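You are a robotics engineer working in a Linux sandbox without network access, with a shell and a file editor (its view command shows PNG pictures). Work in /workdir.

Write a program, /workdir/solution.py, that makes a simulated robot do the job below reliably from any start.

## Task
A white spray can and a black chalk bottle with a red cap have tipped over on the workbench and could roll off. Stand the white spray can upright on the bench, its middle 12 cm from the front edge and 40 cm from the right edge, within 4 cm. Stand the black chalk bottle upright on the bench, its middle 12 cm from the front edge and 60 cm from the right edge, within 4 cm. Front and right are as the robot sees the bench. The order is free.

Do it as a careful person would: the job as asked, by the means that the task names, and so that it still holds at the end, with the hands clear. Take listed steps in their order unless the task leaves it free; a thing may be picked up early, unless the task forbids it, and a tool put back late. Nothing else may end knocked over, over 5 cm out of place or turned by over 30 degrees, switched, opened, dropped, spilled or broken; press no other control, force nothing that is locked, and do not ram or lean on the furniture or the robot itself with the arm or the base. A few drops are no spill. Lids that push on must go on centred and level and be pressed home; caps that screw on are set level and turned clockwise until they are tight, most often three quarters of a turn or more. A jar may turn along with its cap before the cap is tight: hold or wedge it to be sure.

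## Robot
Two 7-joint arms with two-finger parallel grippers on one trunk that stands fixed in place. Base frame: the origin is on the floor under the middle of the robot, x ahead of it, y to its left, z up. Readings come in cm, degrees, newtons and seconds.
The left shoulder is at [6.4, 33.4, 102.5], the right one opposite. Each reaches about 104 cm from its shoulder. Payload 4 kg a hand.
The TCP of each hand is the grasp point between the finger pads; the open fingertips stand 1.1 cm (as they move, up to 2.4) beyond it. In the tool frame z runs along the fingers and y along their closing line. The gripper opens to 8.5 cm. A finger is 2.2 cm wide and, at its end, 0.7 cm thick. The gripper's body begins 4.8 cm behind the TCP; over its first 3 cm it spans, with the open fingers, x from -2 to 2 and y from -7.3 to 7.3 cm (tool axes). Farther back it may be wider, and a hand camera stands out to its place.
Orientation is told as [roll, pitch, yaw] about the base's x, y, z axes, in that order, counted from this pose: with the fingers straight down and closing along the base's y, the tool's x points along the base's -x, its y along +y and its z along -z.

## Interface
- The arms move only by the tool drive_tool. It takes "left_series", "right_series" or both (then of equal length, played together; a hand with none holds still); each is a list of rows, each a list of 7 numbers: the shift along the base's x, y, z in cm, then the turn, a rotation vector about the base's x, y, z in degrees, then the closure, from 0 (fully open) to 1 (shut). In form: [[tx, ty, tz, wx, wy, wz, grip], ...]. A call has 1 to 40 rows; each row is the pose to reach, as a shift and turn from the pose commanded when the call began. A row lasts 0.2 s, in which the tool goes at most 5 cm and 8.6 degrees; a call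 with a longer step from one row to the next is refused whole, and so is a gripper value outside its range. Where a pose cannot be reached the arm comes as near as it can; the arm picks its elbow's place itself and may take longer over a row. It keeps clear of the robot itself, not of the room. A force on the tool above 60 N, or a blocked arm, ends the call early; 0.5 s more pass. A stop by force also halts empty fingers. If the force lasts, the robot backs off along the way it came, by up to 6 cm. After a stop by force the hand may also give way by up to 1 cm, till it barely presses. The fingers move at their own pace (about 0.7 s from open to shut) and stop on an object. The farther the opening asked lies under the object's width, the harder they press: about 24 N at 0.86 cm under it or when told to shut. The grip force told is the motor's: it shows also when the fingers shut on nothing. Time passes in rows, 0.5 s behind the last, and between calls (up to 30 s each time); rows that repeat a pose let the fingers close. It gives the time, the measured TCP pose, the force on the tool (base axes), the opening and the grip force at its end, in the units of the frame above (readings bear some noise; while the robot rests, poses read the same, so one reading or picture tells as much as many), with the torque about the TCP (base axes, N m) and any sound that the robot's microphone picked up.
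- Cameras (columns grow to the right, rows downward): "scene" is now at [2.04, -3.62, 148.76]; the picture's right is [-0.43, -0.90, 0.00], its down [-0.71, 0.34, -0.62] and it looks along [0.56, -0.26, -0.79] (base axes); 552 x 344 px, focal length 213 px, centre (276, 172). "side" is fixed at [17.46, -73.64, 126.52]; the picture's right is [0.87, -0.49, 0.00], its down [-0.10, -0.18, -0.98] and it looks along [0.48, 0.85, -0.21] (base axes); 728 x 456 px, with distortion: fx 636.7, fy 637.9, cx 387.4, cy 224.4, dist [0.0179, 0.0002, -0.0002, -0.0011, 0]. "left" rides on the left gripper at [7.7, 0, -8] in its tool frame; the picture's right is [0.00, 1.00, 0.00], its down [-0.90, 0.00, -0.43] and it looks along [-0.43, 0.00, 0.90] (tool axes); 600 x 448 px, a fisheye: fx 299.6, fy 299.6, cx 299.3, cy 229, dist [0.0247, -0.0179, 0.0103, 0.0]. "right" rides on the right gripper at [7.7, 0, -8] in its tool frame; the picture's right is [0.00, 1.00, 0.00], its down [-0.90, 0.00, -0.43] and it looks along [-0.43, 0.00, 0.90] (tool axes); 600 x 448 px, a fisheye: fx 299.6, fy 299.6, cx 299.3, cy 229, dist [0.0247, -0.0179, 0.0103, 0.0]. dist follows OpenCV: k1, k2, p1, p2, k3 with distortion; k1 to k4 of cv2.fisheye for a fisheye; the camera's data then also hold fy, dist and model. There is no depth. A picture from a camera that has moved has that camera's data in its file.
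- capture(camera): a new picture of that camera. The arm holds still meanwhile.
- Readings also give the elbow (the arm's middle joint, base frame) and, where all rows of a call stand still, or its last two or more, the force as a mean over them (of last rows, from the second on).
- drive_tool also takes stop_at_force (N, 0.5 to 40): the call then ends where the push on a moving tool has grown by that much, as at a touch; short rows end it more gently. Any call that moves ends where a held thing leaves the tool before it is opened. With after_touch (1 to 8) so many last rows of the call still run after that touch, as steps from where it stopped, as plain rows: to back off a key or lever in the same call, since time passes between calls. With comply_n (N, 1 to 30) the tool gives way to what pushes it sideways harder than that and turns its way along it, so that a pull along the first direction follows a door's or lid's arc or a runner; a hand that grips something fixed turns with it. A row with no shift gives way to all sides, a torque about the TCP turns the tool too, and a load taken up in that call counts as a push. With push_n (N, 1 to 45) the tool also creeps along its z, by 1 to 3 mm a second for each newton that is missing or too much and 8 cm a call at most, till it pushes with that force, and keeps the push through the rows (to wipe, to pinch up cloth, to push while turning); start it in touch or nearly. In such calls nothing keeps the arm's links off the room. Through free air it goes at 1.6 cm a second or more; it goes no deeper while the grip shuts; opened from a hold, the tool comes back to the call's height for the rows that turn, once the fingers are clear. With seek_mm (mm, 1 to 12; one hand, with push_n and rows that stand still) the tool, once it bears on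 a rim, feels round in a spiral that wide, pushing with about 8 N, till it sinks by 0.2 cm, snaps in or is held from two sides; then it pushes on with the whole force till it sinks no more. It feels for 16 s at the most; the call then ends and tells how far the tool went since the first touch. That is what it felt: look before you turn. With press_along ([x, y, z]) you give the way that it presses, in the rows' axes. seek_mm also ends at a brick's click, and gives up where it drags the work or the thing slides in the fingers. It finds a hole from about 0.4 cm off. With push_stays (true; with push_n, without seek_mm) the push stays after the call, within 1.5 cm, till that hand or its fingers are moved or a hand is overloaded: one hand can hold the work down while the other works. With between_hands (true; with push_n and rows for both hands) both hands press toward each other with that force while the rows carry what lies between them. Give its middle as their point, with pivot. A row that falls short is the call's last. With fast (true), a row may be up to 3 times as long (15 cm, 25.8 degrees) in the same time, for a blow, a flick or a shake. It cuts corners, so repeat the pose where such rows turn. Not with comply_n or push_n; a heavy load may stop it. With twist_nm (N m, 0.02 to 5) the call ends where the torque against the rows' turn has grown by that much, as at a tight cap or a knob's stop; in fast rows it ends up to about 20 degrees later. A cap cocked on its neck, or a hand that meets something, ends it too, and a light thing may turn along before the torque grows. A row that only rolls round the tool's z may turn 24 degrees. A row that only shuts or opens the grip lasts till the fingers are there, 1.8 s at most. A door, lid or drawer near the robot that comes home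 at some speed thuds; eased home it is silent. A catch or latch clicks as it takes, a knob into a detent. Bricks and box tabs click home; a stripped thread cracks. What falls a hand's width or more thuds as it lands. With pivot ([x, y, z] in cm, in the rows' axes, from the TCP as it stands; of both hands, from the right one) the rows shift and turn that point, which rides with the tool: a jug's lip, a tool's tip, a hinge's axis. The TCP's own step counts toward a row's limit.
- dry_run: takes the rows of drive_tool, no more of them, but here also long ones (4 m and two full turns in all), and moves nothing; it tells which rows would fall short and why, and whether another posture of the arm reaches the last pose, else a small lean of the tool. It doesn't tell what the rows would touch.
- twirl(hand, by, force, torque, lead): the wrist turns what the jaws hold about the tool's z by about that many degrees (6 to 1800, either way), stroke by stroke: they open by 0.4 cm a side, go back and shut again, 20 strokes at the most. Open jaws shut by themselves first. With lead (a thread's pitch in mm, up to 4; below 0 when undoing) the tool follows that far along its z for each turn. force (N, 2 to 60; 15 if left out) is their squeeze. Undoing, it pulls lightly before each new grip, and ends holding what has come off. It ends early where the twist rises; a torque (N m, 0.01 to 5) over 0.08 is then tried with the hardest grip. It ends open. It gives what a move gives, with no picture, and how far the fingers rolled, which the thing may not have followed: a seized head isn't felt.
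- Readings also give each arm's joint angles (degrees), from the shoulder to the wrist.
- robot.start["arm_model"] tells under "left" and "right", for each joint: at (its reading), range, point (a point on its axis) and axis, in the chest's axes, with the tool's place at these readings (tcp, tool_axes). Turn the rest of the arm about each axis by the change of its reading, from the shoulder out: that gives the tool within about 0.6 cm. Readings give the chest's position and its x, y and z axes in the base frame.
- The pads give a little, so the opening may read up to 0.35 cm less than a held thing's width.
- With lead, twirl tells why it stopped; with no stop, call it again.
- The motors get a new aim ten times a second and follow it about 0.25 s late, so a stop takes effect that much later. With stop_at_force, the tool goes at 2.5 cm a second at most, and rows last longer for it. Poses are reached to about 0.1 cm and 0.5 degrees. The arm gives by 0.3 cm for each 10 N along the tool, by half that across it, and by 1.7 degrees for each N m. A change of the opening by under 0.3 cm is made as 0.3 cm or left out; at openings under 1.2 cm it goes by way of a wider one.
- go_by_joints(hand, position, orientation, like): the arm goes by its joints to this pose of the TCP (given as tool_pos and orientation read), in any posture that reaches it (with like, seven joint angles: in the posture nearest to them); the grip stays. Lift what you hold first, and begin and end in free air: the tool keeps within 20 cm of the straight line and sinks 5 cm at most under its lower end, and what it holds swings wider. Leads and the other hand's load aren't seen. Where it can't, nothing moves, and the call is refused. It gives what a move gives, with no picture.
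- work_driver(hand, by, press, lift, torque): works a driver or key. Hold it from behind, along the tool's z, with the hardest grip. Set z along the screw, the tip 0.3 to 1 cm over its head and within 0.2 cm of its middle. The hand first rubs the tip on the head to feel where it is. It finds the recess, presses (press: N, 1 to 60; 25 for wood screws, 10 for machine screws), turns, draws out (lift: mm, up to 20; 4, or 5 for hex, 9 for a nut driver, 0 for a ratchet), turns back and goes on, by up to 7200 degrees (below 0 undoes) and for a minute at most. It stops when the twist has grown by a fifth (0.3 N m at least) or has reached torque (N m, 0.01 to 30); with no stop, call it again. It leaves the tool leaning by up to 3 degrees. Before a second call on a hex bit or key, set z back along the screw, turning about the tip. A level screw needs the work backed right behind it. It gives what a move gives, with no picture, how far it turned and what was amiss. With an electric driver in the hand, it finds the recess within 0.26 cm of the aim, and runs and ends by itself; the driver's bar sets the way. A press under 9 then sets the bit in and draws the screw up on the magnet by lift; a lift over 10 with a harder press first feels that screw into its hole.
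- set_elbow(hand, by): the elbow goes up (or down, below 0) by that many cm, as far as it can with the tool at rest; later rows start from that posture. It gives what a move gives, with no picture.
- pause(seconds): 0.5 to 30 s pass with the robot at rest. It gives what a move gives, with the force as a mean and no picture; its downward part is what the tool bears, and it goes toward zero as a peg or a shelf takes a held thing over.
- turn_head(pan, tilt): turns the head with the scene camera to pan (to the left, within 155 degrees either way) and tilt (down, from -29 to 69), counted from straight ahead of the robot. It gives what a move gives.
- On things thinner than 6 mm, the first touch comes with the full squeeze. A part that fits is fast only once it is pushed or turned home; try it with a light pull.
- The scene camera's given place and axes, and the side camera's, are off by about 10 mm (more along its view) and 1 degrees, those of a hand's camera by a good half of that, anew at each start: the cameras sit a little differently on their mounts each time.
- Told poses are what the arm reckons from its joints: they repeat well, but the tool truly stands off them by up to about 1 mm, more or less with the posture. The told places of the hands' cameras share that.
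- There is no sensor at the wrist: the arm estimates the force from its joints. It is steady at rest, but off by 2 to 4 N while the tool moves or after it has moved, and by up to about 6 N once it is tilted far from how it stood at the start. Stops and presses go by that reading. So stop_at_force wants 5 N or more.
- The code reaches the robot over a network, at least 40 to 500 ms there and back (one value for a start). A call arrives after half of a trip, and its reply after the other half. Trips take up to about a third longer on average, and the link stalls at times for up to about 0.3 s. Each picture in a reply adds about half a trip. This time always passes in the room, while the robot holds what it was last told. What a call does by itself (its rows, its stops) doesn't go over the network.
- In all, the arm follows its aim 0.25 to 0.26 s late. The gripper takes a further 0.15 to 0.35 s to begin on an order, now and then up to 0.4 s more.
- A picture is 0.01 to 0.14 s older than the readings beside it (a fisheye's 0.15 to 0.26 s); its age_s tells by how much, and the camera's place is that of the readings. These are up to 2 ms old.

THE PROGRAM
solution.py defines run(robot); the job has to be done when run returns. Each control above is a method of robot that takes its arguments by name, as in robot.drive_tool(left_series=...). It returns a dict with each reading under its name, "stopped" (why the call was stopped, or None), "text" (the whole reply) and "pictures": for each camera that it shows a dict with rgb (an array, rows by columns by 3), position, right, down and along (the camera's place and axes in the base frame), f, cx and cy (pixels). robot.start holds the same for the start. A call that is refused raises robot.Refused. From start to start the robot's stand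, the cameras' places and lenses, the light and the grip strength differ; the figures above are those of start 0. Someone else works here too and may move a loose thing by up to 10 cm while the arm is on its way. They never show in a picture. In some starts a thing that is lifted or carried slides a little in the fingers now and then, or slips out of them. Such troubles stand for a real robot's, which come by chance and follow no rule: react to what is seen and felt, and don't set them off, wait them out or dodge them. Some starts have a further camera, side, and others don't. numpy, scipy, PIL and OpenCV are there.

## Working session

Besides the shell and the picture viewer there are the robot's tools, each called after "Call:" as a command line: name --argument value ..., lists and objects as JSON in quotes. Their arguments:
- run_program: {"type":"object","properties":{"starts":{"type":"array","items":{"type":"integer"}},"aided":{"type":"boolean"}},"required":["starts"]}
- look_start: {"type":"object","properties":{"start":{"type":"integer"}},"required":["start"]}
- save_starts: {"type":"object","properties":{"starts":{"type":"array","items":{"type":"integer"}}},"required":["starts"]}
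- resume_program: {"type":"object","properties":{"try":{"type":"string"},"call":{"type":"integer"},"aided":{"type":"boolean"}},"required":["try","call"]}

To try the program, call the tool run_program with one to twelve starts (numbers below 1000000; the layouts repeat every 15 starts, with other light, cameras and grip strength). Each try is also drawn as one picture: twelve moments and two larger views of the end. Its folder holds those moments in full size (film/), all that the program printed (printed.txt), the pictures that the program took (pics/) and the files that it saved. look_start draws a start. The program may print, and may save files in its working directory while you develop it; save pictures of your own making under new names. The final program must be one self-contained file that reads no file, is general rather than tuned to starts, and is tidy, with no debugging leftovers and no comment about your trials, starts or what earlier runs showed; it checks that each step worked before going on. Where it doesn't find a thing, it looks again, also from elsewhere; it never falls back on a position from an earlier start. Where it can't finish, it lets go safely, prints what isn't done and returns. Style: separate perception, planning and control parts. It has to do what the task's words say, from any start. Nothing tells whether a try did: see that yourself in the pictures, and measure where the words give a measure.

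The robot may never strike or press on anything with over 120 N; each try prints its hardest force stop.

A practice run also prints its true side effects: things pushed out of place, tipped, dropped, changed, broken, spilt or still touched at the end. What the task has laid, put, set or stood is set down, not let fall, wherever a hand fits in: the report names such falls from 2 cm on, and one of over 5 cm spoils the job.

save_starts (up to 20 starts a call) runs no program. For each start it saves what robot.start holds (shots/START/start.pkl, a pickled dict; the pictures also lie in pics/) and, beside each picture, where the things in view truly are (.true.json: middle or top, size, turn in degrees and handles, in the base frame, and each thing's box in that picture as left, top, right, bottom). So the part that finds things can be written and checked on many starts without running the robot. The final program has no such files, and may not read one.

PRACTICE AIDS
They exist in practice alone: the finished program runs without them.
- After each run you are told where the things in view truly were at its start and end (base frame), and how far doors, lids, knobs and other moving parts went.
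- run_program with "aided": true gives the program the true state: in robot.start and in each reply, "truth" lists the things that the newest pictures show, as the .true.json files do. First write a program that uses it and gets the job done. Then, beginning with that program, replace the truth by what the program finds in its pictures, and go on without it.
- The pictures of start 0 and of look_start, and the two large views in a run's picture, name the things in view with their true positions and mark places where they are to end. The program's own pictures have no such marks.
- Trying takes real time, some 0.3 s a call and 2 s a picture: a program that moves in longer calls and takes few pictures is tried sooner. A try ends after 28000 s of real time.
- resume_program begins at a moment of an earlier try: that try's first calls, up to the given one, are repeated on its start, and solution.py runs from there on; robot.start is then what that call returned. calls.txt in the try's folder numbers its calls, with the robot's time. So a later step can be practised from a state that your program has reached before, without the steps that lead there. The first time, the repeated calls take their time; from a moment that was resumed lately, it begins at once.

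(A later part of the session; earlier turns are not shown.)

```bash
cd /workdir && cat src/f_job.py src/e_control.py
```

```text
# ======================================================================================
# The job
# ======================================================================================

class Job:
    # Where the left hand looks from, the right one mirrored: x, y, height over the shoulder, lean, twist.
    OVERVIEW = ((42, 30, 22.5, 0.5, 0.0), (48, 12, 20.5, 0.35, -0.9), (60, 22, 20.5, 0.55, 0.6),
                (54, 48, 20.5, 0.35, -0.6), (38, 50, 20.5, 0.6, 0.5))
    FARTHER = ((62, 4, 24.0, 0.8, 0.0), (70, 25, 24.0, 0.9, -0.5), (64, 50, 24.0, 0.9, 0.5), (45, 68, 24.0, 0.6, 0.0))
    PARKED = OVERVIEW[-1]

    def __init__(self, robot):
        self.hands = Hands(robot)
        self.arms = {hand: Arm(robot.start, hand) for hand in HANDS}
        self.scene = None
        self.relief = Relief(self.arms["left"].shoulder[2])    # till the bench is found: all under the shoulders
        self.cameras = {}           # each hand's lens and its place on the hand
        self.parked = set(HANDS)
        self.holder = None          # the hand that is at a thing
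        self.held = None            # that thing, in the tool's frame
        self.failed_grasps = []
        self.done = set()           # what has been seen in its place since anything was last handled

    # ---- getting about

    def station(self, hand, x, y, height, lean, twist):
        arm = self.arms[hand]
        side = np.sign(arm.shoulder[1])
        return arm.leaning(np.array([x, side * y, arm.shoulder[2] + height]), lean, side * twist)

    def usual_posture(self, hand, pose):
        return self.arms[hand].posture(pose[None])[0][0]

    def obstacles(self, hand, but=None, once_parked=False):
        """What is in the hand's way, with the other arm as it is or as it will be once parked."""
        other = OTHER[hand]
        pose, q = self.hands.pose(other), self.hands.joints(other)
        if once_parked and other not in self.parked:
            pose = self.station(other, *self.PARKED)
            q = self.usual_posture(other, pose)
        balls = np.concatenate([self.arms[other].links(q), pose.place(HAND_BALLS)])
        return Obstacles(self.relief, self.scene.known(but) if self.scene else [], balls)

    def go(self, hand, goal):
        """Bring the empty hand to a pose; returns whether it got there."""
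        path = plan_route(self.arms[hand], self.hands.joints(hand), goal, self.obstacles(hand))
        if path is None:
            note('no route', hand, goal.p) #DEBUG
            return False
        self.parked.discard(hand)
        stopped = self.hands.move(hand, path, Hands.BRISK)
        if stopped:
            raise Trouble(f"the {hand} hand was stopped on its way: {stopped}")
        return self.hands.is_at(hand, goal, 1.5)

    def travel(self, hand, goal):
        """Like go, with the other arm out of the way first, and by way of the parking place if need be."""
        self.park(OTHER[hand])
        if self.go(hand, goal):
            return True
        self.park(hand)
        return self.go(hand, goal)

    def park(self, hand):
        """Bring the hand out of the way, and its arm, whose elbow wanders as it works, into the usual posture."""
        if hand in self.parked:
            return
        goal = self.station(hand, *self.PARKED)
        if not self.go(hand, goal):
            self.rise(hand)
            self.go(hand, goal)
        note('park', hand, np.degrees(self.hands.joints(hand) - self.usual_posture(hand, goal)).round()) #DEBUG
        if np.abs(self.hands.joints(hand) - self.usual_posture(hand, goal)).max() > 0.3:
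            self.swing(hand, goal)
        self.parked.add(hand)

    def rise(self, hand):
        """Lift the hand over everything on the bench, drawing it in toward its shoulder."""
        pose, arm = self.hands.pose(hand), self.arms[hand]
        height = max(arm.shoulder[2] + 20.0 - pose.p[2], 0.0)
        self.hands.move(hand, pose.shifted((UP - 0.4 * arm.outward(pose.p)) * height), Hands.GENTLE, stop_at_force=20)

    def swing(self, hand, goal):
        if not self.hands.swing_to(hand, goal, self.usual_posture(hand, goal)):
            raise Trouble(f"the {hand} arm cannot get into its working posture")

    # ---- looking

    def view(self, hand):
        pose = self.hands.pose(hand)
        solids = [pose.place(part) for part in gripper_parts(self.hands.opening(hand))[:5]]
        if self.holder == OTHER[hand]:
            solids += [self.hands.pose(self.holder).place(part) for part in gripper_parts(self.hands.opening(self.holder))]
        view = View(hand, self.hands.picture(hand), solids)
        record(self, view) #DEBUG
        if hand not in self.cameras:
            self.cameras[hand] = view.lens, Pose(pose.local(view.pose.p[None])[0], pose.R.T @ view.pose.R)
        return self.scene.adopt(view) if self.scene else view

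    def overview(self, stations):
        return [self.view(hand) for hand in HANDS for station in stations if self.travel(hand, self.station(hand, *station))]

    def survey(self):
        """Find the bench, its edges and what lies on it."""
        for hand in HANDS:
            self.swing(hand, self.station(hand, *self.OVERVIEW[0]))
        views = self.overview(self.OVERVIEW)
        try:
            self.scene = Scene(views)
        except Trouble:
            self.scene = Scene(views + self.overview(self.FARTHER))
        self.relief = self.scene.relief
        note('scene', self.scene.corner.p, *(versus(thing) for thing in self.scene.known())) #DEBUG

    def search(self, shape):
        views = []
        for stations in (self.OVERVIEW, self.FARTHER):
            views += self.overview(stations)
            self.scene.search(shape, views)
            if self.scene.things[shape]:
                return self.scene.things[shape]
        raise Trouble(f"the {shape.name} is nowhere to be seen")

    def close_views(self, target, extent, count):
        hand = min(HANDS, key=lambda h: norm(target - self.arms[h].shoulder) + 8 * (h in self.parked))
        poses = plan_viewpoints(self.arms[hand], *self.cameras[hand], target, extent, self.obstacles(hand, None, True), count)
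        return [self.view(hand) for pose in poses if self.travel(hand, pose)]

    def inspect(self, shape):
        """Find a thing's present pose from close by."""
        for _ in range(4):
            guess = self.scene.things[shape] or self.search(shape)
            views = self.close_views(guess.middle, 8 + shape.length / 3, 5 if guess.lies else 4)
            if len(views) > 1 and self.scene.locate(shape, views, guess.middle):
                note('inspected', versus(self.scene.things[shape])) #DEBUG
                return self.scene.things[shape]
            note('not there', len(views), versus(self.scene.things[shape])) #DEBUG
        raise Trouble(f"the {shape.name} cannot be made out from close by")

    def held_thing(self):
        """Check the grip, and let the other hand see how the thing now sits in the fingers."""
        shape, pose, watcher = self.held.shape, self.hands.pose(self.holder), OTHER[self.holder]
        if self.hands.opening(self.holder) < 2 * shape.radius - 1.0:
            raise Trouble(f"the {shape.name} is no longer in the hand")
        expected = self.scene.things[shape] = self.held.carried_by(pose)
        points = plan_watchpoints(self.arms[watcher], self.cameras[watcher][1], expected, pose, self.obstacles(watcher))
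        for point in [None] * (watcher not in self.parked) + points:
            if point is None or self.go(watcher, point):
                thing, match = fit_thing(expected, [self.view(watcher)], HELD_LEEWAY, pose.R, self.scene.known(shape))
                note('held', round(match, 2), 'slid', thing.offset_from(expected).round(2), self.hands.opening(self.holder), versus(thing)) #DEBUG
                if match > 0.48:
                    self.held = thing.seen_from(pose)
                    return thing
        return expected

    # ---- handling

    def choose_move(self, thing):
        """The best planned move that the robot's own check agrees with."""
        for hand in HANDS:
            self.park(hand)
        planner = MovePlanner(self.arms, {hand: self.hands.joints(hand) for hand in HANDS},
                              {hand: self.obstacles(hand, thing.shape) for hand in HANDS}, self.failed_grasps)
        for move in planner.moves(thing, self.scene.goal(thing.shape), self.scene.corner):
            note('try', describe(move, thing)) #DEBUG
            if self.hands.can_follow(move.hand, move.rehearsal()):
                return move
        raise Trouble(f"there is no way to take the {thing.shape.name} to its place")

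    def confirm(self, hand, thing):
        """Check with the hand's own camera that the thing is still where it was found."""
        seen, match = fit_thing(thing, [self.view(hand)], RESTING_LEEWAY, others=self.scene.known(thing.shape))
        note('confirm', round(match, 2), seen.offset_from(thing).round(2), versus(seen)) #DEBUG
        if match < 0.45 or seen.offset_from(thing) > 1.2:
            raise Trouble(f"the {thing.shape.name} is no longer where it was")

    def pick(self, move, thing):
        hand, shape = move.hand, thing.shape
        if not self.travel(hand, drawn_back(move.grasp)):
            self.failed_grasps.append(move.grasp)
            raise Trouble(f"the hand does not get to the {shape.name}")
        self.confirm(hand, thing)
        self.hands.set_opening(hand, move.opening)
        self.holder, self.held = hand, thing.seen_from(move.grasp)
        self.hands.move(hand, move.grasp, Hands.SLOW, stop_at_force=9)
        if not self.hands.is_at(hand, move.grasp, 0.6):
            self.failed_grasps.append(move.grasp)
            raise Trouble(f"the fingers met something on their way to the {shape.name}")
        try: self.confirm(hand, thing) #DEBUG
        except Trouble: note('!! confirm at the grasp failed') #DEBUG
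        self.hands.set_opening(hand, 0.0)
        note('gripped', self.hands.opening(hand)) #DEBUG
        if abs(self.hands.opening(hand) - 2 * shape.radius) > 0.7:
            raise Trouble(f"the {shape.name} does not sit well between the fingers")

    def carry(self, hand, path):
        shape = self.held.shape
        stopped = self.hands.move(hand, path, Hands.GENTLE)
        self.scene.things[shape] = self.held.carried_by(self.hands.pose(hand))
        note('carried', stopped, self.hands.is_at(hand, path[-1], 1.0), np.degrees(self.hands.joints(hand)).round()) #DEBUG
        if stopped:
            raise Trouble(f"carrying the {shape.name} ended early: {stopped}")

    def bring_over(self, hand, thing, targets, lift):
        """Carry the thing, as it sits in the fingers now, over one of the targets; returns which, or None."""
        arm, q, obstacles = self.arms[hand], self.hands.joints(hand), self.obstacles(hand, thing.shape)
        grip = Grasps(self.hands.pose(hand)[None], q[None], np.zeros(1), np.zeros(1))
        for move in plan_carries(hand, arm, grip, thing, targets, obstacles, lift):
            if is_workable(arm, q, move.rehearsal(), obstacles) and self.hands.can_follow(hand, move.rehearsal()):
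                self.carry(hand, move.carry)
                return move.target
        return None

    def set_down(self, hand, target):
        """Lower the held thing till the bench bears it, setting it straight first if it has slid."""
        def is_over(thing):
            askew = norm(swing(thing.axis, target.axis))
            return askew < (0.2 if target.lies else 0.09) and norm(level(thing.middle - target.middle)) < 1.8

        for _ in range(7):
            thing = self.held_thing()
            if not is_over(thing):
                spare = lying_targets(self.scene.goal(thing.shape), self.scene.corner, self.obstacles(hand, thing.shape))
                target = self.bring_over(hand, thing, [(target, 0.0)], 0.0) or self.bring_over(hand, thing, spare, 0.0)
                if target is None:
                    break
                continue
            lowest = self.hands.pose(hand).shifted(-UP * (self.scene.height_of(thing) + 1.0))
            stopped = self.hands.move(hand, lowest, Hands.CREEP, stop_at_force=6)
            note('lowered', stopped, (self.hands.pose(hand).p - lowest.p).round(2), self.hands.readings[hand + '_ft_force']) #DEBUG
            thing = self.held_thing()
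            if stopped and abs(self.scene.height_of(thing)) < 0.8 and (target.lies or thing.tilt < 0.12):
                return
            self.carry(hand, self.hands.pose(hand).shifted(UP * 1.5)[None])
        raise Trouble(f"the {self.held.shape.name} cannot be set down properly")

    def release(self, hand, opening):
        """Open the fingers and draw the hand back."""
        self.scene.settle(self.held.carried_by(self.hands.pose(hand)))
        self.held = None
        self.hands.set_opening(hand, opening)
        self.hands.move(hand, drawn_back(self.hands.pose(hand)), Hands.GENTLE)
        self.hands.set_opening(hand, FULL_OPENING)
        self.holder = None
        self.park(OTHER[hand])

    def let_go(self):
        """After trouble: put down whatever is still held, and get the hand clear."""
        if not self.held:
            return
        hand, opening = self.holder, 2 * self.held.shape.radius + 1.1
        if self.hands.is_shut(hand):
            self.hands.set_opening(hand, 0.0)
            pose = self.hands.pose(hand)
            height = self.scene.height_of(self.held.carried_by(pose))
            if self.hands.opening(hand) < 1.0:
                opening = 0.0
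            elif height > 0.5:
                self.hands.move(hand, pose.shifted(-UP * (height + 1.0)), Hands.CREEP, stop_at_force=6)
        self.release(hand, opening)

    def relocate(self, thing):
        """Bring a thing one move nearer to standing at its place."""
        move = self.choose_move(thing)
        self.done.clear()
        self.pick(move, thing)
        if self.bring_over(move.hand, thing, [(move.target, 0.0)], LIFT) is None:
            self.failed_grasps.append(move.grasp)
            raise Trouble(f"the arm cannot carry the {thing.shape.name} with this grasp")
        self.set_down(move.hand, move.target)
        self.release(move.hand, 2 * thing.shape.radius + 2.2)

    def stand(self, shape, moves):
        """Work on a thing till it is seen standing at its place, with so many moves at the most."""
        for moves_left in range(moves, -1, -1):
            try:
                thing = self.inspect(shape)
                if self.scene.is_in_place(shape):
                    self.done.add(shape)
                    return
                if moves_left:
                    self.relocate(thing)
            except Trouble as trouble:
                print(f"Setback: {trouble}.")
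                self.let_go()
                if self.scene.things[shape] is None:
                    return

    def stand_all(self):
        """Go round the things till each has been seen in its place since anything was last handled."""
        for moves in (6, 6, 4, 0):
            for shape in SHAPES:
                if shape not in self.done:
                    self.stand(shape, moves)


def run(robot):
    job = Job(robot)
    start_log(job) #DEBUG
    try:
        job.survey()
        job.stand_all()
        for hand in HANDS:
            job.park(hand)
    except (Trouble, robot.Refused) as trouble:
        print(f"Stopping: {trouble}.")
        job.let_go()
    finally: save_log() #DEBUG
    for shape in SHAPES:
        if shape not in job.done:
            print(f"Not done: the {shape.name} has not been seen standing at its place.")

# ======================================================================================
# Control
# ======================================================================================

class Hands:
    """Moves and grips through the robot's interface; keeps the newest readings."""
    BRISK, GENTLE, SLOW, CREEP = (4.0, 0.13), (3.0, 0.125), (0.9, 0.04), (0.2, 0.02)    # cm and radians a row

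    def __init__(self, robot):
        self.robot, self.readings = robot, robot.start
        self.closure = dict.fromkeys(HANDS, 0.0)

    def pose(self, hand):
        turned = Rotation.from_euler("xyz", self.readings[f"{hand}_orientation"], degrees=True)
        return Pose(np.array(self.readings[f"{hand}_tool_pos"]), turned.as_matrix() @ FINGERS_DOWN)

    def joints(self, hand):
        return np.radians(self.readings[f"{hand}_joint angles"])

    def opening(self, hand):
        return self.readings[f"{hand}_opening"]

    def is_shut(self, hand):
        return self.closure[hand] == 1.0

    def is_at(self, hand, goal, tolerance):
        pose = self.pose(hand)
        return norm(pose.p - goal.p) + 10 * norm(turn_vector(pose.R @ goal.R.T)) < tolerance

    def rows(self, hand, path):
        origin = self.pose(hand)
        turns = np.degrees(turn_vector(path.R @ origin.R.T))
        return np.column_stack([path.p - origin.p, turns, np.full(len(path), self.closure[hand])])

    def drive(self, hand, rows, **options):
        """One call; returns why it was stopped, or None."""
        self.readings = self.robot.drive_tool(**{f"{hand}_series": np.round(rows, 3).tolist()}, **options)
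        return self.readings["stopped"]

    def move(self, hand, path, pace, **options):
        """Follow a path from where the hand is, easing in and out; returns why it was stopped, or None."""
        path = chain(self.pose(hand), path)
        due = np.concatenate([[0], np.cumsum(path_lengths(path, pace) + 1e-6)])
        count = int(np.ceil(due[-1])) + 2
        speed = np.minimum(np.minimum(np.arange(count), np.arange(count)[::-1]) + 1, 3)
        times = np.minimum(np.cumsum(speed) / speed.sum() * due[-1], due[-1])
        ahead = Pose(np.column_stack([np.interp(times, due, column) for column in path.p.T]),
                     Slerp(due, Rotation.from_matrix(path.R))(times).as_matrix())
        while len(ahead):
            rows = self.rows(hand, ahead[:40])
            rows = rows[:max(1, np.cumprod(norm(rows[:, 3:6]) < 160).sum())]
            jumps = np.diff(rows[:, :6], axis=0, prepend=0)
            if norm(jumps[0, :3]) > 4.9 or norm(jumps[0, 3:]) > 8.5:
                return "fell behind its path"
            rows = rows[:np.cumprod(norm(jumps[:, 3:]) <= 8.5).sum()]
            stopped = self.drive(hand, rows, **options)
            if stopped:
                return stopped
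            ahead = ahead[len(rows):]
        return None

    def can_follow(self, hand, path):
        """Whether the robot expects to reach every pose of the path."""
        picks = np.unique(np.linspace(0, len(path) - 1, 40).round().astype(int))
        try:
            reply = self.robot.dry_run(**{f"{hand}_series": np.round(self.rows(hand, path[picks]), 3).tolist()})
        except self.robot.Refused as e: note('dry refused', e); return False #DEBUG
        except self.robot.Refused:
            return False
        note('dry', reply["text"][-170:]) #DEBUG
        return "fall short" not in reply["text"]

    def swing_to(self, hand, goal, joints):
        """Go by the joints into a given posture; returns whether the robot did."""
        angles = Rotation.from_matrix(goal.R @ FINGERS_DOWN).as_euler("xyz", degrees=True)
        try:
            self.readings = self.robot.go_by_joints(hand=hand, position=goal.p.tolist(), orientation=angles.tolist(),
                                                    like=np.degrees(joints).tolist())
        except self.robot.Refused:
            return False
        return self.is_at(hand, goal, 2.0)

    def set_opening(self, hand, opening):
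        self.closure[hand] = float(np.clip(1 - opening / FULL_OPENING, 0, 1))
        self.drive(hand, [[0.0] * 6 + [self.closure[hand]]] * 3)

    def wait(self, seconds):
        self.readings = self.robot.pause(seconds=seconds)

    def picture(self, camera):
        return self.robot.capture(camera=camera)["pictures"][camera]
```

```bash
cd /workdir && cat src/d1_arms.py src/d2_moves.py
```

```text
# ======================================================================================
# Planning
# ======================================================================================

class Arm:
    """Kinematics of one arm for batches of joint angles."""
    LEVER = 30.0    # a miss by this length weighs as much as one by a radian
    BENT = np.array([0.0, 0.5, 0.0, 1.0, 0.0, 1.2, 0.0])

    def __init__(self, start, hand):
        model = start["arm_model"][hand]
        chest = Pose(np.array(start["chest position"]), np.array(start["chest axes"]).T)
        self.rest = np.radians(model["at"])
        self.low, self.high = np.radians(model["range"]).T
        self.points = chest.place(np.array(model["point"]))
        self.hinges = unit(np.array(model["axis"]) @ chest.R.T)
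        tool_axes = np.array(model["tool_axes"]) @ chest.R.T
        self.tool = Pose(chest.place(np.array([model["tcp"]]))[0], frame(tool_axes[2], tool_axes[0]))
        self.shoulder = self.points[1]
        self.reach = norm(self.points[3] - self.points[1]) + norm(self.points[5] - self.points[3])
        self.wrist_length = norm(self.tool.p - self.points[5])

    def forward(self, q):
        """The tool's pose, and a point and the axis of each joint."""
        rotation, shift = np.broadcast_to(np.eye(3), (len(q), 3, 3)), np.zeros((len(q), 3))
        points, hinges = [], []
        for point, hinge, angle in zip(self.points, self.hinges, (q - self.rest).T):
            points.append(rotation @ point + shift)
            hinges.append(rotation @ hinge)
            rotation = rotation @ turn(hinge * angle[:, None])
            shift = points[-1] - rotation @ point
        return Pose(rotation @ self.tool.p + shift, rotation @ self.tool.R), np.stack(points, 1), np.stack(hinges, 1)

    def solve(self, q, goal, steps, ease=0.0):
        """Joint angles for the goals by the least change from q, as the robot picks them; and the miss.

        With ease, the elbow also rises and the joints leave their ends.
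        """
        for step in range(steps + 1):
            tool, points, hinges = self.forward(q)
            miss = np.concatenate([(goal.p - tool.p) / self.LEVER, turn_vector(goal.R @ inverse(tool.R))], -1)
            if step == steps:
                return q, norm(miss) * self.LEVER
            jacobian = np.concatenate([np.cross(hinges, tool.p[:, None] - points) / self.LEVER, hinges], -1)
            drift = 0.15 * (np.exp((self.low - q) / 0.2) - np.exp((q - self.high) / 0.2))
            drift[:, :3] += 0.003 * np.cross(hinges[:, :3], points[:, 3:4] - points[:, :3])[..., 2]
            rest = miss - apply(inverse(jacobian), ease * drift)
            gram = inverse(jacobian) @ jacobian + 1e-3 * np.eye(6)
            change = ease * drift + (jacobian @ np.linalg.solve(gram, rest[..., None]))[..., 0]
            change *= np.minimum(1.0, 0.5 / np.maximum(np.abs(change).max(-1, keepdims=True), 1e-9))
            q = np.clip(q + change, self.low, self.high)

    def slack(self, q, miss):
        """The least angle that a joint has left; negative where the pose is missed."""
        return np.where(miss < 0.5, np.minimum(q - self.low, self.high - q).min(-1), -1.0)

    def spare_reach(self, poses):
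        return self.reach - norm(poses.backed(self.wrist_length).p - self.shoulder)

    def outward(self, points):
        return unit(level(points - self.shoulder))

    def leaning(self, points, lean, twist):
        """Tool poses that lean away from the shoulder; with no twist the camera is on the far side."""
        outward, lean = self.outward(points), np.asarray(lean)[..., None]
        along = outward * np.sin(lean) - UP * np.cos(lean)
        return Pose(points, turn(along * np.asarray(twist)[..., None]) @ frame(along, outward + UP * lean))

    def posture(self, goals):
        """Elbow-up joint angles for each goal, and their slack."""
        q = np.tile(self.BENT, (len(goals), 1))
        q[:, 0] = swing(self.outward(self.forward(q[:1])[0].p), self.outward(goals.p))[:, 2] * self.hinges[0, 2]
        q, miss = self.solve(q, goals, 20, ease=1.0)
        return q, self.slack(q, miss)

    def follow(self, q, paths):
        """Joint angles along each path (paths by steps), and the least slack on each."""
        q = np.broadcast_to(q, (len(paths), 7))
        postures, slacks = [], []
        for step in range(paths.p.shape[1]):
            q, miss = self.solve(q, paths[:, step], 4)
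            postures.append(q)
            slacks.append(self.slack(q, miss))
        return np.stack(postures, 1), np.stack(slacks, 1)

    def links(self, q):
        """Centres of balls of BALL_RADIUS that cover the arm from its upper half to the flange."""
        points = self.forward(q.reshape(-1, 7))[1]
        spans = [(1, 3, (0.5, 0.75)), (3, 5, (0, 0.25, 0.5, 0.75)), (5, 6, (0, 0.4, 0.7))]
        balls = [points[:, a] + (points[:, b] - points[:, a]) * share for a, b, shares in spans for share in shares]
        return np.stack(balls, 1).reshape(q.shape[:-1] + (len(balls), 3))


class Obstacles:
    """What a hand has to keep clear of: the bench with its clutter, round things and the other arm."""

    def __init__(self, relief, things, balls):
        self.relief, self.things, self.balls = relief, things, balls

    def including(self, thing):
        return Obstacles(self.relief, self.things + [thing], self.balls)

    def clearance(self, points):
        """The least distance from any of the points (last batch axis) to an obstacle."""
        room = self.relief.clearance(points)
        for thing in self.things:
            room = np.minimum(room, thing.distance(points))
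        sparse = points[..., ::1 + points.shape[-2] // 40, :]
        return np.minimum(room.min(-1), norm(sparse[..., None, :] - self.balls).min((-1, -2)) - BALL_RADIUS - 2.0)

    def arm_clearance(self, arm, q, poses):
        hand = self.clearance(poses.place(np.concatenate(gripper_parts(FULL_OPENING))))
        return np.minimum(hand, self.clearance(arm.links(q)) - BALL_RADIUS)


def varied(cost, traits, count):
    """Indices of cheap candidates, best first; each one taken makes those with traits near to its own cost more."""
    cost, chosen = np.array(cost), []
    while len(chosen) < count and np.isfinite(cost).any():
        chosen.append(np.argmin(cost))
        cost += 0.6 * ramp(norm(traits - traits[chosen[-1]]), 1.0, 0.0)
        cost[chosen[-1]] = np.inf
    return np.array(chosen, int)


def wanted_clearance(room, path, margin):
    """The margin to keep along paths; it grows from what there is at their two ends."""
    from_start = room[:, :1] + 0.3 * norm(path.p - path.p[:, :1])
    from_end = room[:, -1:] + 0.3 * norm(path.p - path.p[:, -1:])
    return np.minimum(margin, np.minimum(from_start, from_end) - 0.3)


def curved_paths(arm, start, goal, winding, rise, pull, lean):
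    """Paths between poses, and their twists about the tool. Midway they bulge up, in and lean outward."""
    share = np.linspace(0, 1, 25)
    progress = (1 - np.cos(np.pi * ramp(share, 0.12, 0.88)))[:, None] / 2
    bump = np.minimum(1, 4 * np.minimum(share, 1 - share))[:, None]
    tip = swing(start.R[:, 2], goal.R[:, 2])
    twist = turn_vector((turn(tip) @ start.R).T @ goal.R)[2] + 2 * np.pi * winding
    line = start.p + (goal.p - start.p) * progress
    outward = arm.outward(line)
    axes = (turn(np.cross(outward, UP) * bump * lean[:, None, None]) @ turn(tip * progress)
            @ start.R @ turn(UP * progress * twist[:, None, None]))
    return Pose(line + bump * (rise[:, None, None] * UP - pull[:, None, None] * outward), axes), twist


def plan_route(arm, q, goal, obstacles):
    """A path for the empty hand through free air, from posture q to the goal; or None."""
    winding, rise, pull, lean = combinations((0, -1, 1), (0, 8, 16, 26), (0, 10), (0, 0.35))
    paths, twist = curved_paths(arm, arm.forward(q[None])[0][0], goal, winding, rise, pull, lean)
    postures, slack = arm.follow(q, paths)
    room = obstacles.arm_clearance(arm, postures, paths)
    fine = (room >= wanted_clearance(room, paths, 4.0)).all(1) & (slack[:, 3:].min(1) > 0.03)
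    cost = rise + pull + 15 * lean + 10 * np.abs(twist) - 60 * np.minimum(slack[:, 3:].min(1), 0.25)
    return paths[np.argmin(np.where(fine, cost, np.inf))] if fine.any() else None


def is_workable(arm, q, path, obstacles):
    """Whether the arm, from posture q, follows the path off its joints' ends and with its links clear."""
    postures, slack = arm.follow(q, path[None])
    return slack.min() > 0.05 and obstacles.clearance(arm.links(postures)).min() > BALL_RADIUS + 2.0


def plan_viewpoints(arm, lens, mount, target, extent, obstacles, count):
    """Tool poses from which the hand's camera sees a patch round the target from well spread places."""
    azimuth, spread, lean, twist = combinations(np.arange(12) * np.pi / 6, (4, 11, 18), (0.15, 0.4, 0.65, 0.9),
                                                (-1.5, -0.8, 0, 0.8, 1.5))
    eye = target + heading(azimuth) * spread[:, None] + UP * (22 + 0.4 * extent)
    axes = arm.leaning(eye, lean, twist).R
    poses = Pose(eye - apply(axes, mount.p), axes)
    patch = target + np.concatenate([heading(np.arange(10) * np.pi / 5) * extent * part for part in (0.2, 0.6, 1.0)])
    seen = lens.sees(Pose(eye, axes @ mount.R).local(patch)).mean(-1)
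    q, slack = arm.posture(poses)
    fine = (slack > 0.15) & (arm.spare_reach(poses) > 1.5) & (seen > 0.6)
    fine[fine] = obstacles.arm_clearance(arm, q[fine], poses[fine]) > 5.0
    poses, eye, merit = poses[fine], eye[fine], (25 * seen - np.abs(twist))[fine]
    chosen, apart = [], -0.3 * norm(level(eye - target))
    for _ in range(min(count, len(poses))):
        chosen.append(np.argmax(merit + np.minimum(apart, 13.0)))
        apart = norm(eye[:, None] - eye[chosen]).min(1)
    return [poses[index] for index in chosen]


def plan_watchpoints(arm, mount, thing, holder, obstacles):
    """Tool poses, best first, from which the camera looks down past the side of the other hand at what it holds."""
    azimuth, elevation, distance, roll = combinations(np.arange(24) * np.pi / 12, (0.6, 0.75, 0.9, 1.05), (31, 39),
                                                      np.arange(8) * np.pi / 4)
    back = heading(azimuth) * np.cos(elevation)[:, None] + UP * np.sin(elevation)[:, None]
    axes = frame(-back, UP) @ turn(UP * roll[:, None]) @ mount.R.T
    eye = thing.middle + back * distance[:, None]
    poses = Pose(eye - apply(axes, mount.p), axes)
    q, slack = arm.posture(poses)
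    sight = thing.middle + back[:, None] * np.linspace(15, 39, 7)[:, None]
    blocked = norm(sight[:, :, None] - obstacles.balls).min((1, 2)) < BALL_RADIUS + 3.0
    fine = (slack > 0.15) & (arm.spare_reach(poses) > 1.5) & ~blocked
    fine[fine] = obstacles.arm_clearance(arm, q[fine], poses[fine]) > 5.5
    top = thing.skin()[:, 2].max()
    backdrop = (top - obstacles.relief.top) * norm(level(eye - thing.middle)) / (eye[:, 2] - top)
    merit = (np.abs(back @ holder.R[:, 1]) + 1.2 * np.minimum(back @ holder.R[:, 2], 0.0) - 0.4 * np.maximum(back[:, 0], 0)
             - 0.012 * backdrop - 0.008 * distance - 0.03 * np.abs(q[:, 6]) - 0.3 * shortfall(slack, 0.5))
    chosen = []
    while fine.any() and len(chosen) < 6:
        chosen.append(np.argmax(np.where(fine, merit, -np.inf)))
        fine &= norm(eye - eye[chosen[-1]]) > 10.0
    return [poses[index] for index in chosen]


APPROACH = 10.0    # length of the hand's straight way to a thing and away from it
HOVER = 2.2        # height of a carried thing over the bench, over the clutter and over its place
LIFT = 3.0         # how far a thing is raised, at the least, before it is carried off
EASY = 7.5         # a move that costs less is taken without looking for a way round


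@dataclass
class Grasps(Batch):
    pose: Pose
    q: np.ndarray
    opening: np.ndarray
    cost: np.ndarray


@dataclass
class Move:
    """How one hand takes a thing and brings it over its target."""
    hand: str
    opening: float
    grasp: Pose
    carry: Pose
    target: Thing
    cost: float
    route: Pose = None    # the empty hand's way to the grasp

    def rehearsal(self):
        """The hand's whole path: to the thing, to the target and away again."""
        place = self.carry[-1].shifted(-UP * HOVER)
        return chain(*([self.route[2::2]] if self.route else []), self.carry, place, drawn_back(place))


def cheapest_first(moves):
    return sorted(moves, key=lambda move: move.cost)


def drawn_back(poses):
    """Where the hand comes from to reach these poses, and goes to from them: back along its fingers, never down."""
    return poses.shifted(np.maximum(-APPROACH * poses.R[..., 2], (-np.inf, -np.inf, 0.0)))


def comfort_cost(arm, poses, slack):
    return 3 * shortfall(arm.spare_reach(poses), 4.0) + 3 * shortfall(slack, 0.35)


def arm_cost(arm, obstacles, poses):
    """Postures for working at these poses, and the cost of getting near the arm's limits or its links near obstacles."""
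    q, slack = arm.posture(poses)
    back, miss = arm.solve(q, drawn_back(poses), 6)
    slack = np.minimum(slack, arm.slack(back, miss))
    room = obstacles.clearance(np.concatenate([arm.links(q), arm.links(back)], 1)) - BALL_RADIUS
    return q, np.where((slack > 0.1) & (room > 2.5), comfort_cost(arm, poses, slack) + 3 * shortfall(room, 5.0), np.inf)


def hand_cost(obstacles, poses, width, opening):
    """Cost of how near the hand gets to obstacles as it comes to these poses and works its fingers there."""
    shut, wide = gripper_parts(width), gripper_parts(opening)
    fingers = np.concatenate(shut[:2] + [part - UP * back for part in wide[:2] for back in (0, 1.5)])
    fingers = np.maximum(poses.place(fingers), (-np.inf, -np.inf, obstacles.relief.top + 1.3))
    body = np.concatenate([pose.place(np.concatenate(wide[2:])) for pose in (poses, drawn_back(poses))], 1)
    lowest = poses.place(np.concatenate(shut))[..., 2].min(-1) - obstacles.relief.top
    finger_room, body_room = obstacles.clearance(fingers), obstacles.clearance(body)
    cost = 5 * shortfall(finger_room, 0.9) + 5 * shortfall(body_room, 3.2) + 2 * shortfall(lowest, 0.8)
    return np.where((lowest > 0.25) & (finger_room > -0.7) & (body_room > 0.3), cost, np.inf)


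def plan_grasps(arm, thing, obstacles, failed):
    """A varied choice of grasps across the thing's body. Deep ones near its centre of mass cost least."""
    shape, width = thing.shape, 2 * thing.shape.radius
    rolls = np.radians(np.arange(-21, 22, 7) if thing.lies else np.arange(0, 360, 20))
    roll, slant, side, height, stand_off = combinations(
        rolls, np.radians(np.arange(-45, 53, 7.5)), (1, -1), np.linspace(*shape.holds, 5), np.arange(-0.5, 1.2, 0.4))
    radial = heading(roll) @ frame(thing.axis, UP if thing.lies else heading(0.0)).T
    along = -radial * np.cos(slant)[:, None] - thing.axis * np.sin(slant)[:, None]
    poses = Pose(thing.at(height) + radial * stand_off[:, None], frame(along, side[:, None] * thing.axis))
    cost = 4 * shortfall(fingertip(width) - stand_off, 2.6) + 30 * ((height - shape.balance) / shape.length) ** 2
    for pose in failed:
        cost += 4 * ramp(norm(poses.p - pose.p) + 5 * norm(along - pose.R[:, 2]), 3.0, 0.5)

    keep = arm.spare_reach(poses) > 0.7
    keep[keep] = thing.distance(poses[keep].place(np.concatenate(gripper_parts(width)[4:]))).min(-1) > 0.35
    poses, cost = poses[keep], cost[keep]
    openings = width + np.array([1.1, 2.2])
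    by_opening = np.stack([hand_cost(obstacles, poses, width, opening) for opening in openings]) + [[0.6], [0.0]]
    keep = np.isfinite(by_opening.min(0))
    q, strain = arm_cost(arm, obstacles, poses[keep])
    grasps = Grasps(poses[keep], q, openings[by_opening.argmin(0)][keep], (cost + by_opening.min(0))[keep] + strain)
    return grasps[varied(grasps.cost, 3 * grasps.pose.R.reshape(-1, 9), 120)]


def placing_poses(grasp, thing, target):
    """Tool poses (spins by grasps) that bring the held thing to the target, spun about its own axis."""
    held = Pose(thing.base, frame(thing.axis, -grasp.R[..., 2]))
    if target.lies:
        spins, zero = np.radians([-10, 0, 10]), UP
    else:
        spins, zero = np.radians(np.arange(0, 360, 15)), turn(swing(thing.axis, target.axis)) @ held.R[0, :, 0]
    rotation = (frame(target.axis, zero) @ turn(UP * spins[:, None]))[:, None] @ inverse(held.R)
    return Pose(target.base + apply(rotation, grasp.p - thing.base), rotation @ grasp.R)


def carry_paths(start, end, winding, shift_end, yaw_start, tip_start):
    """Paths that keep the fingers' closing line level; the last three say when each part of the motion is made."""
    share = np.linspace(0, 1, 25)
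    first, last = (Rotation.from_matrix(pose.R).as_euler("ZXY").T[..., None] for pose in (start, end))
    change = (last - first + np.pi) % (2 * np.pi) - np.pi
    shifted, tipped = ramp(share, 0, shift_end[:, None]), ramp(share, tip_start[:, None], 1)
    yaw = first[0] + (change[0] + 2 * np.pi * winding[:, None]) * ramp(share - yaw_start[:, None], 0, 0.65)
    roll = first[1] * ramp(shifted, 0.5, 0.1) + last[1] * ramp(share, 0.75, 1)
    axes = turn(yaw[..., None] * UP) @ turn(roll[..., None] * (1, 0, 0))
    axes = axes @ turn((first[2] + change[2] * tipped)[..., None] * (0, 1, 0))
    return Pose(start.p[:, None] + (end.p - start.p)[:, None] * np.stack([shifted, shifted, tipped], -1), axes)


def raised_over(relief, paths, load):
    """The paths, raised where the load (points in the tool's frame) would pass too low."""
    lack = np.maximum(HOVER - relief.headroom(paths.place(load[:, None])).min(-1), 0)
    step = np.arange(lack.shape[1])
    return paths.shifted(UP * (lack[:, None] - 0.12 * (step[:, None] - step) ** 2).max(-1)[..., None])


def fall_risk(relief, paths, held):
    """How much harm a slip could do along each path: by time, height, clutter below and a slanting grip."""
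    things = Thing(held.shape, held.base[:, None], held.axis[:, None]).carried_by(paths)
    topples = ramp(things.tilt, 0.1, 0.5)
    fallen = unit(level(things.axis)) * topples[..., None] * held.shape.length
    landing = level(things.base[..., None, :] + fallen[..., None, :] * np.linspace(0, 1, 7)[:, None]) + UP * relief.top
    cluttered = ramp(-relief.headroom(landing).min(-1), 0.6, 1.4)
    height = things.at(held.shape.balance)[..., 2] - relief.top - held.shape.radius
    harm = (1 + height / 4) * (cluttered + topples * (0.2 + 3 * np.abs(paths.R[..., 2, 1])))
    return (harm[:, 1:] * path_lengths(paths, (3.0, 0.13))).sum(1)


def plan_carries(hand, arm, grasps, thing, targets, obstacles, lift):
    """Moves that lift the thing from one of the grasps and carry it over one of the targets (pose, cost)."""
    width = 2 * thing.shape.radius
    if not len(grasps.cost) or not targets:
        return []
    options = [placing_poses(grasps.pose, thing, target) for target, _ in targets]
    places = chain(*options)
    goal = np.concatenate([np.full(option.p.size // 3, number) for number, option in enumerate(options)])
    grip = np.arange(len(places)) % len(grasps.cost)
    keep = arm.spare_reach(places.shifted(UP * HOVER)) > 1.0
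    places, goal, grip = places[keep], goal[keep], grip[keep]
    cost = (grasps.cost[grip] + np.array([extra for _, extra in targets])[goal] + arm_cost(arm, obstacles, places)[1]
            + hand_cost(obstacles, places, width, width + 2.2))
    turned = turn_vector(places.R @ inverse(grasps.pose.R[grip]))
    chosen = varied(cost + 0.7 * norm(turned), 2 * places.R.reshape(-1, 9), 30)
    if not len(chosen):
        return []

    pick, slanted, winding, *timing = combinations(chosen, {0, lift > 0}, (0, -1, 1), (0.5, 1), (0, 0.35), (0, 0.45))
    pick = pick.astype(int)
    start, end = grasps.pose[grip[pick]], places[pick].shifted(UP * HOVER)
    lifted = start.shifted(lift * (UP - 0.7 * slanted[:, None] * level(start.R[..., 2])))
    paths = carry_paths(lifted, end, winding, *timing)
    keep = (path_lengths(paths, (np.inf, 1.0)).sum(1) < 5.0) & (arm.spare_reach(paths).min(1) > 0.5)
    pick, start, lifted, end, paths = pick[keep], start[keep], lifted[keep], end[keep], paths[keep]
    if not len(pick):
        return []

    hand_points = np.tile(np.concatenate(gripper_parts(width)), (len(pick), 1, 1))
    load = np.concatenate([start.local(thing.skin(8)), hand_points], 1)
    paths = raised_over(obstacles.relief, paths, load)
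    postures, slack = arm.follow(grasps.q[grip[pick]], paths)
    room = np.minimum(obstacles.clearance(paths.place(load[:, None])),
                      obstacles.clearance(arm.links(postures)) - BALL_RADIUS - 1.5).min(1)
    total = (cost[pick] + 0.1 * norm(level(lifted.p - start.p)) + 4 * shortfall(room, 2.0)
             + comfort_cost(arm, paths, slack).max(1) + 0.04 * fall_risk(obstacles.relief, paths, thing.seen_from(start)))
    total[(slack.min(1) < 0.06) | (room < 1.0)] = np.inf
    return [Move(hand, grasps.opening[grip[pick[i]]], start[i], chain(start[i], lifted[i], paths[i], end[i]),
                 targets[goal[pick[i]]][0], total[i]) for i in varied(total, 2 * end.R.reshape(-1, 9), 12)]


def standing_targets(goal, obstacles):
    """The goal, or a spot within its tolerance where clutter is in the way, with its cost."""
    shifts = np.concatenate([[np.zeros(3)], heading(np.arange(12) * np.pi / 6) * 2.5])
    room = obstacles.clearance((goal.skin() + UP * 1.5) + shifts[:, None])
    best = np.argmin(shortfall(room, 1.2) + 0.02 * norm(shifts))
    return [(replace(goal, base=goal.base + shifts[best]), 0.0)] if room[best] > 0.6 else []


def lying_targets(goal, corner, obstacles):
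    """Clear poses near the goal in which to lay a thing down for a new grasp, with their costs.

    A thing that would roll toward the front edge costs more.
    """
    shape, targets = goal.shape, []
    for angle in np.arange(12) * np.pi / 6:
        axis = corner.R @ heading(angle)
        for aside in (0, -8, 8, -16, 16, 24):
            middle = goal.base + corner.R @ (1.0, aside, shape.radius)
            target = Thing(shape, middle - axis * shape.length / 2, axis)
            if obstacles.clearance(target.skin() + UP * 2.0) > 1.6:
                targets.append((target, 1.5 * np.sin(angle) ** 2 + 0.03 * abs(aside)))
                break
    return targets


class MovePlanner:
    """Plans how to bring a thing to its goal; postures and obstacles are given for each hand."""

    def __init__(self, arms, postures, obstacles, failed_grasps):
        self.arms, self.postures, self.obstacles, self.failed_grasps = arms, postures, obstacles, failed_grasps

    def grasps(self, thing):
        return {hand: plan_grasps(self.arms[hand], thing, self.obstacles[hand], self.failed_grasps) for hand in HANDS}

    def carries(self, thing, grasps, targets):
        return cheapest_first(move for hand in HANDS for move in plan_carries(
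            hand, self.arms[hand], grasps[hand], thing, targets, self.obstacles[hand], LIFT))

    def routed(self, moves, thing):
        """Yield those moves, with a route added, that the arm can get to and carry out."""
        for move in moves:
            arm, q, obstacles = self.arms[move.hand], self.postures[move.hand], self.obstacles[move.hand]
            move = replace(move, route=plan_route(arm, q, drawn_back(move.grasp), obstacles.including(thing)))
            if move.route and is_workable(arm, q, move.rehearsal(), obstacles):
                yield move

    def moves(self, thing, goal, corner):
        """Yield moves to try in turn: straight to the goal, or first to a pose from which that is easier."""
        upright, grasps = standing_targets(goal, self.obstacles["left"]), self.grasps(thing)
        direct = self.carries(thing, grasps, upright)
        yield from self.routed([move for move in direct if move.cost < EASY], thing)
        moves = [move for move in direct if move.cost >= EASY]
        detours = [self.carries(thing, grasps, [(target, cost)])[:4]
                   for target, cost in lying_targets(goal, corner, self.obstacles["left"]) if target.offset_from(thing) > 4.0]
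        for first in sorted(filter(None, detours), key=lambda options: options[0].cost):
            if len(moves) >= 8 and first[0].cost + 2.0 > min(move.cost for move in moves):
                break
            laid = first[0].target
            onward = next(self.routed(self.carries(laid, self.grasps(laid), upright)[:6], laid), None)
            if onward:
                moves += [replace(move, cost=move.cost + 1.0 + onward.cost) for move in first]
        yield from self.routed(cheapest_first(moves), thing)
```

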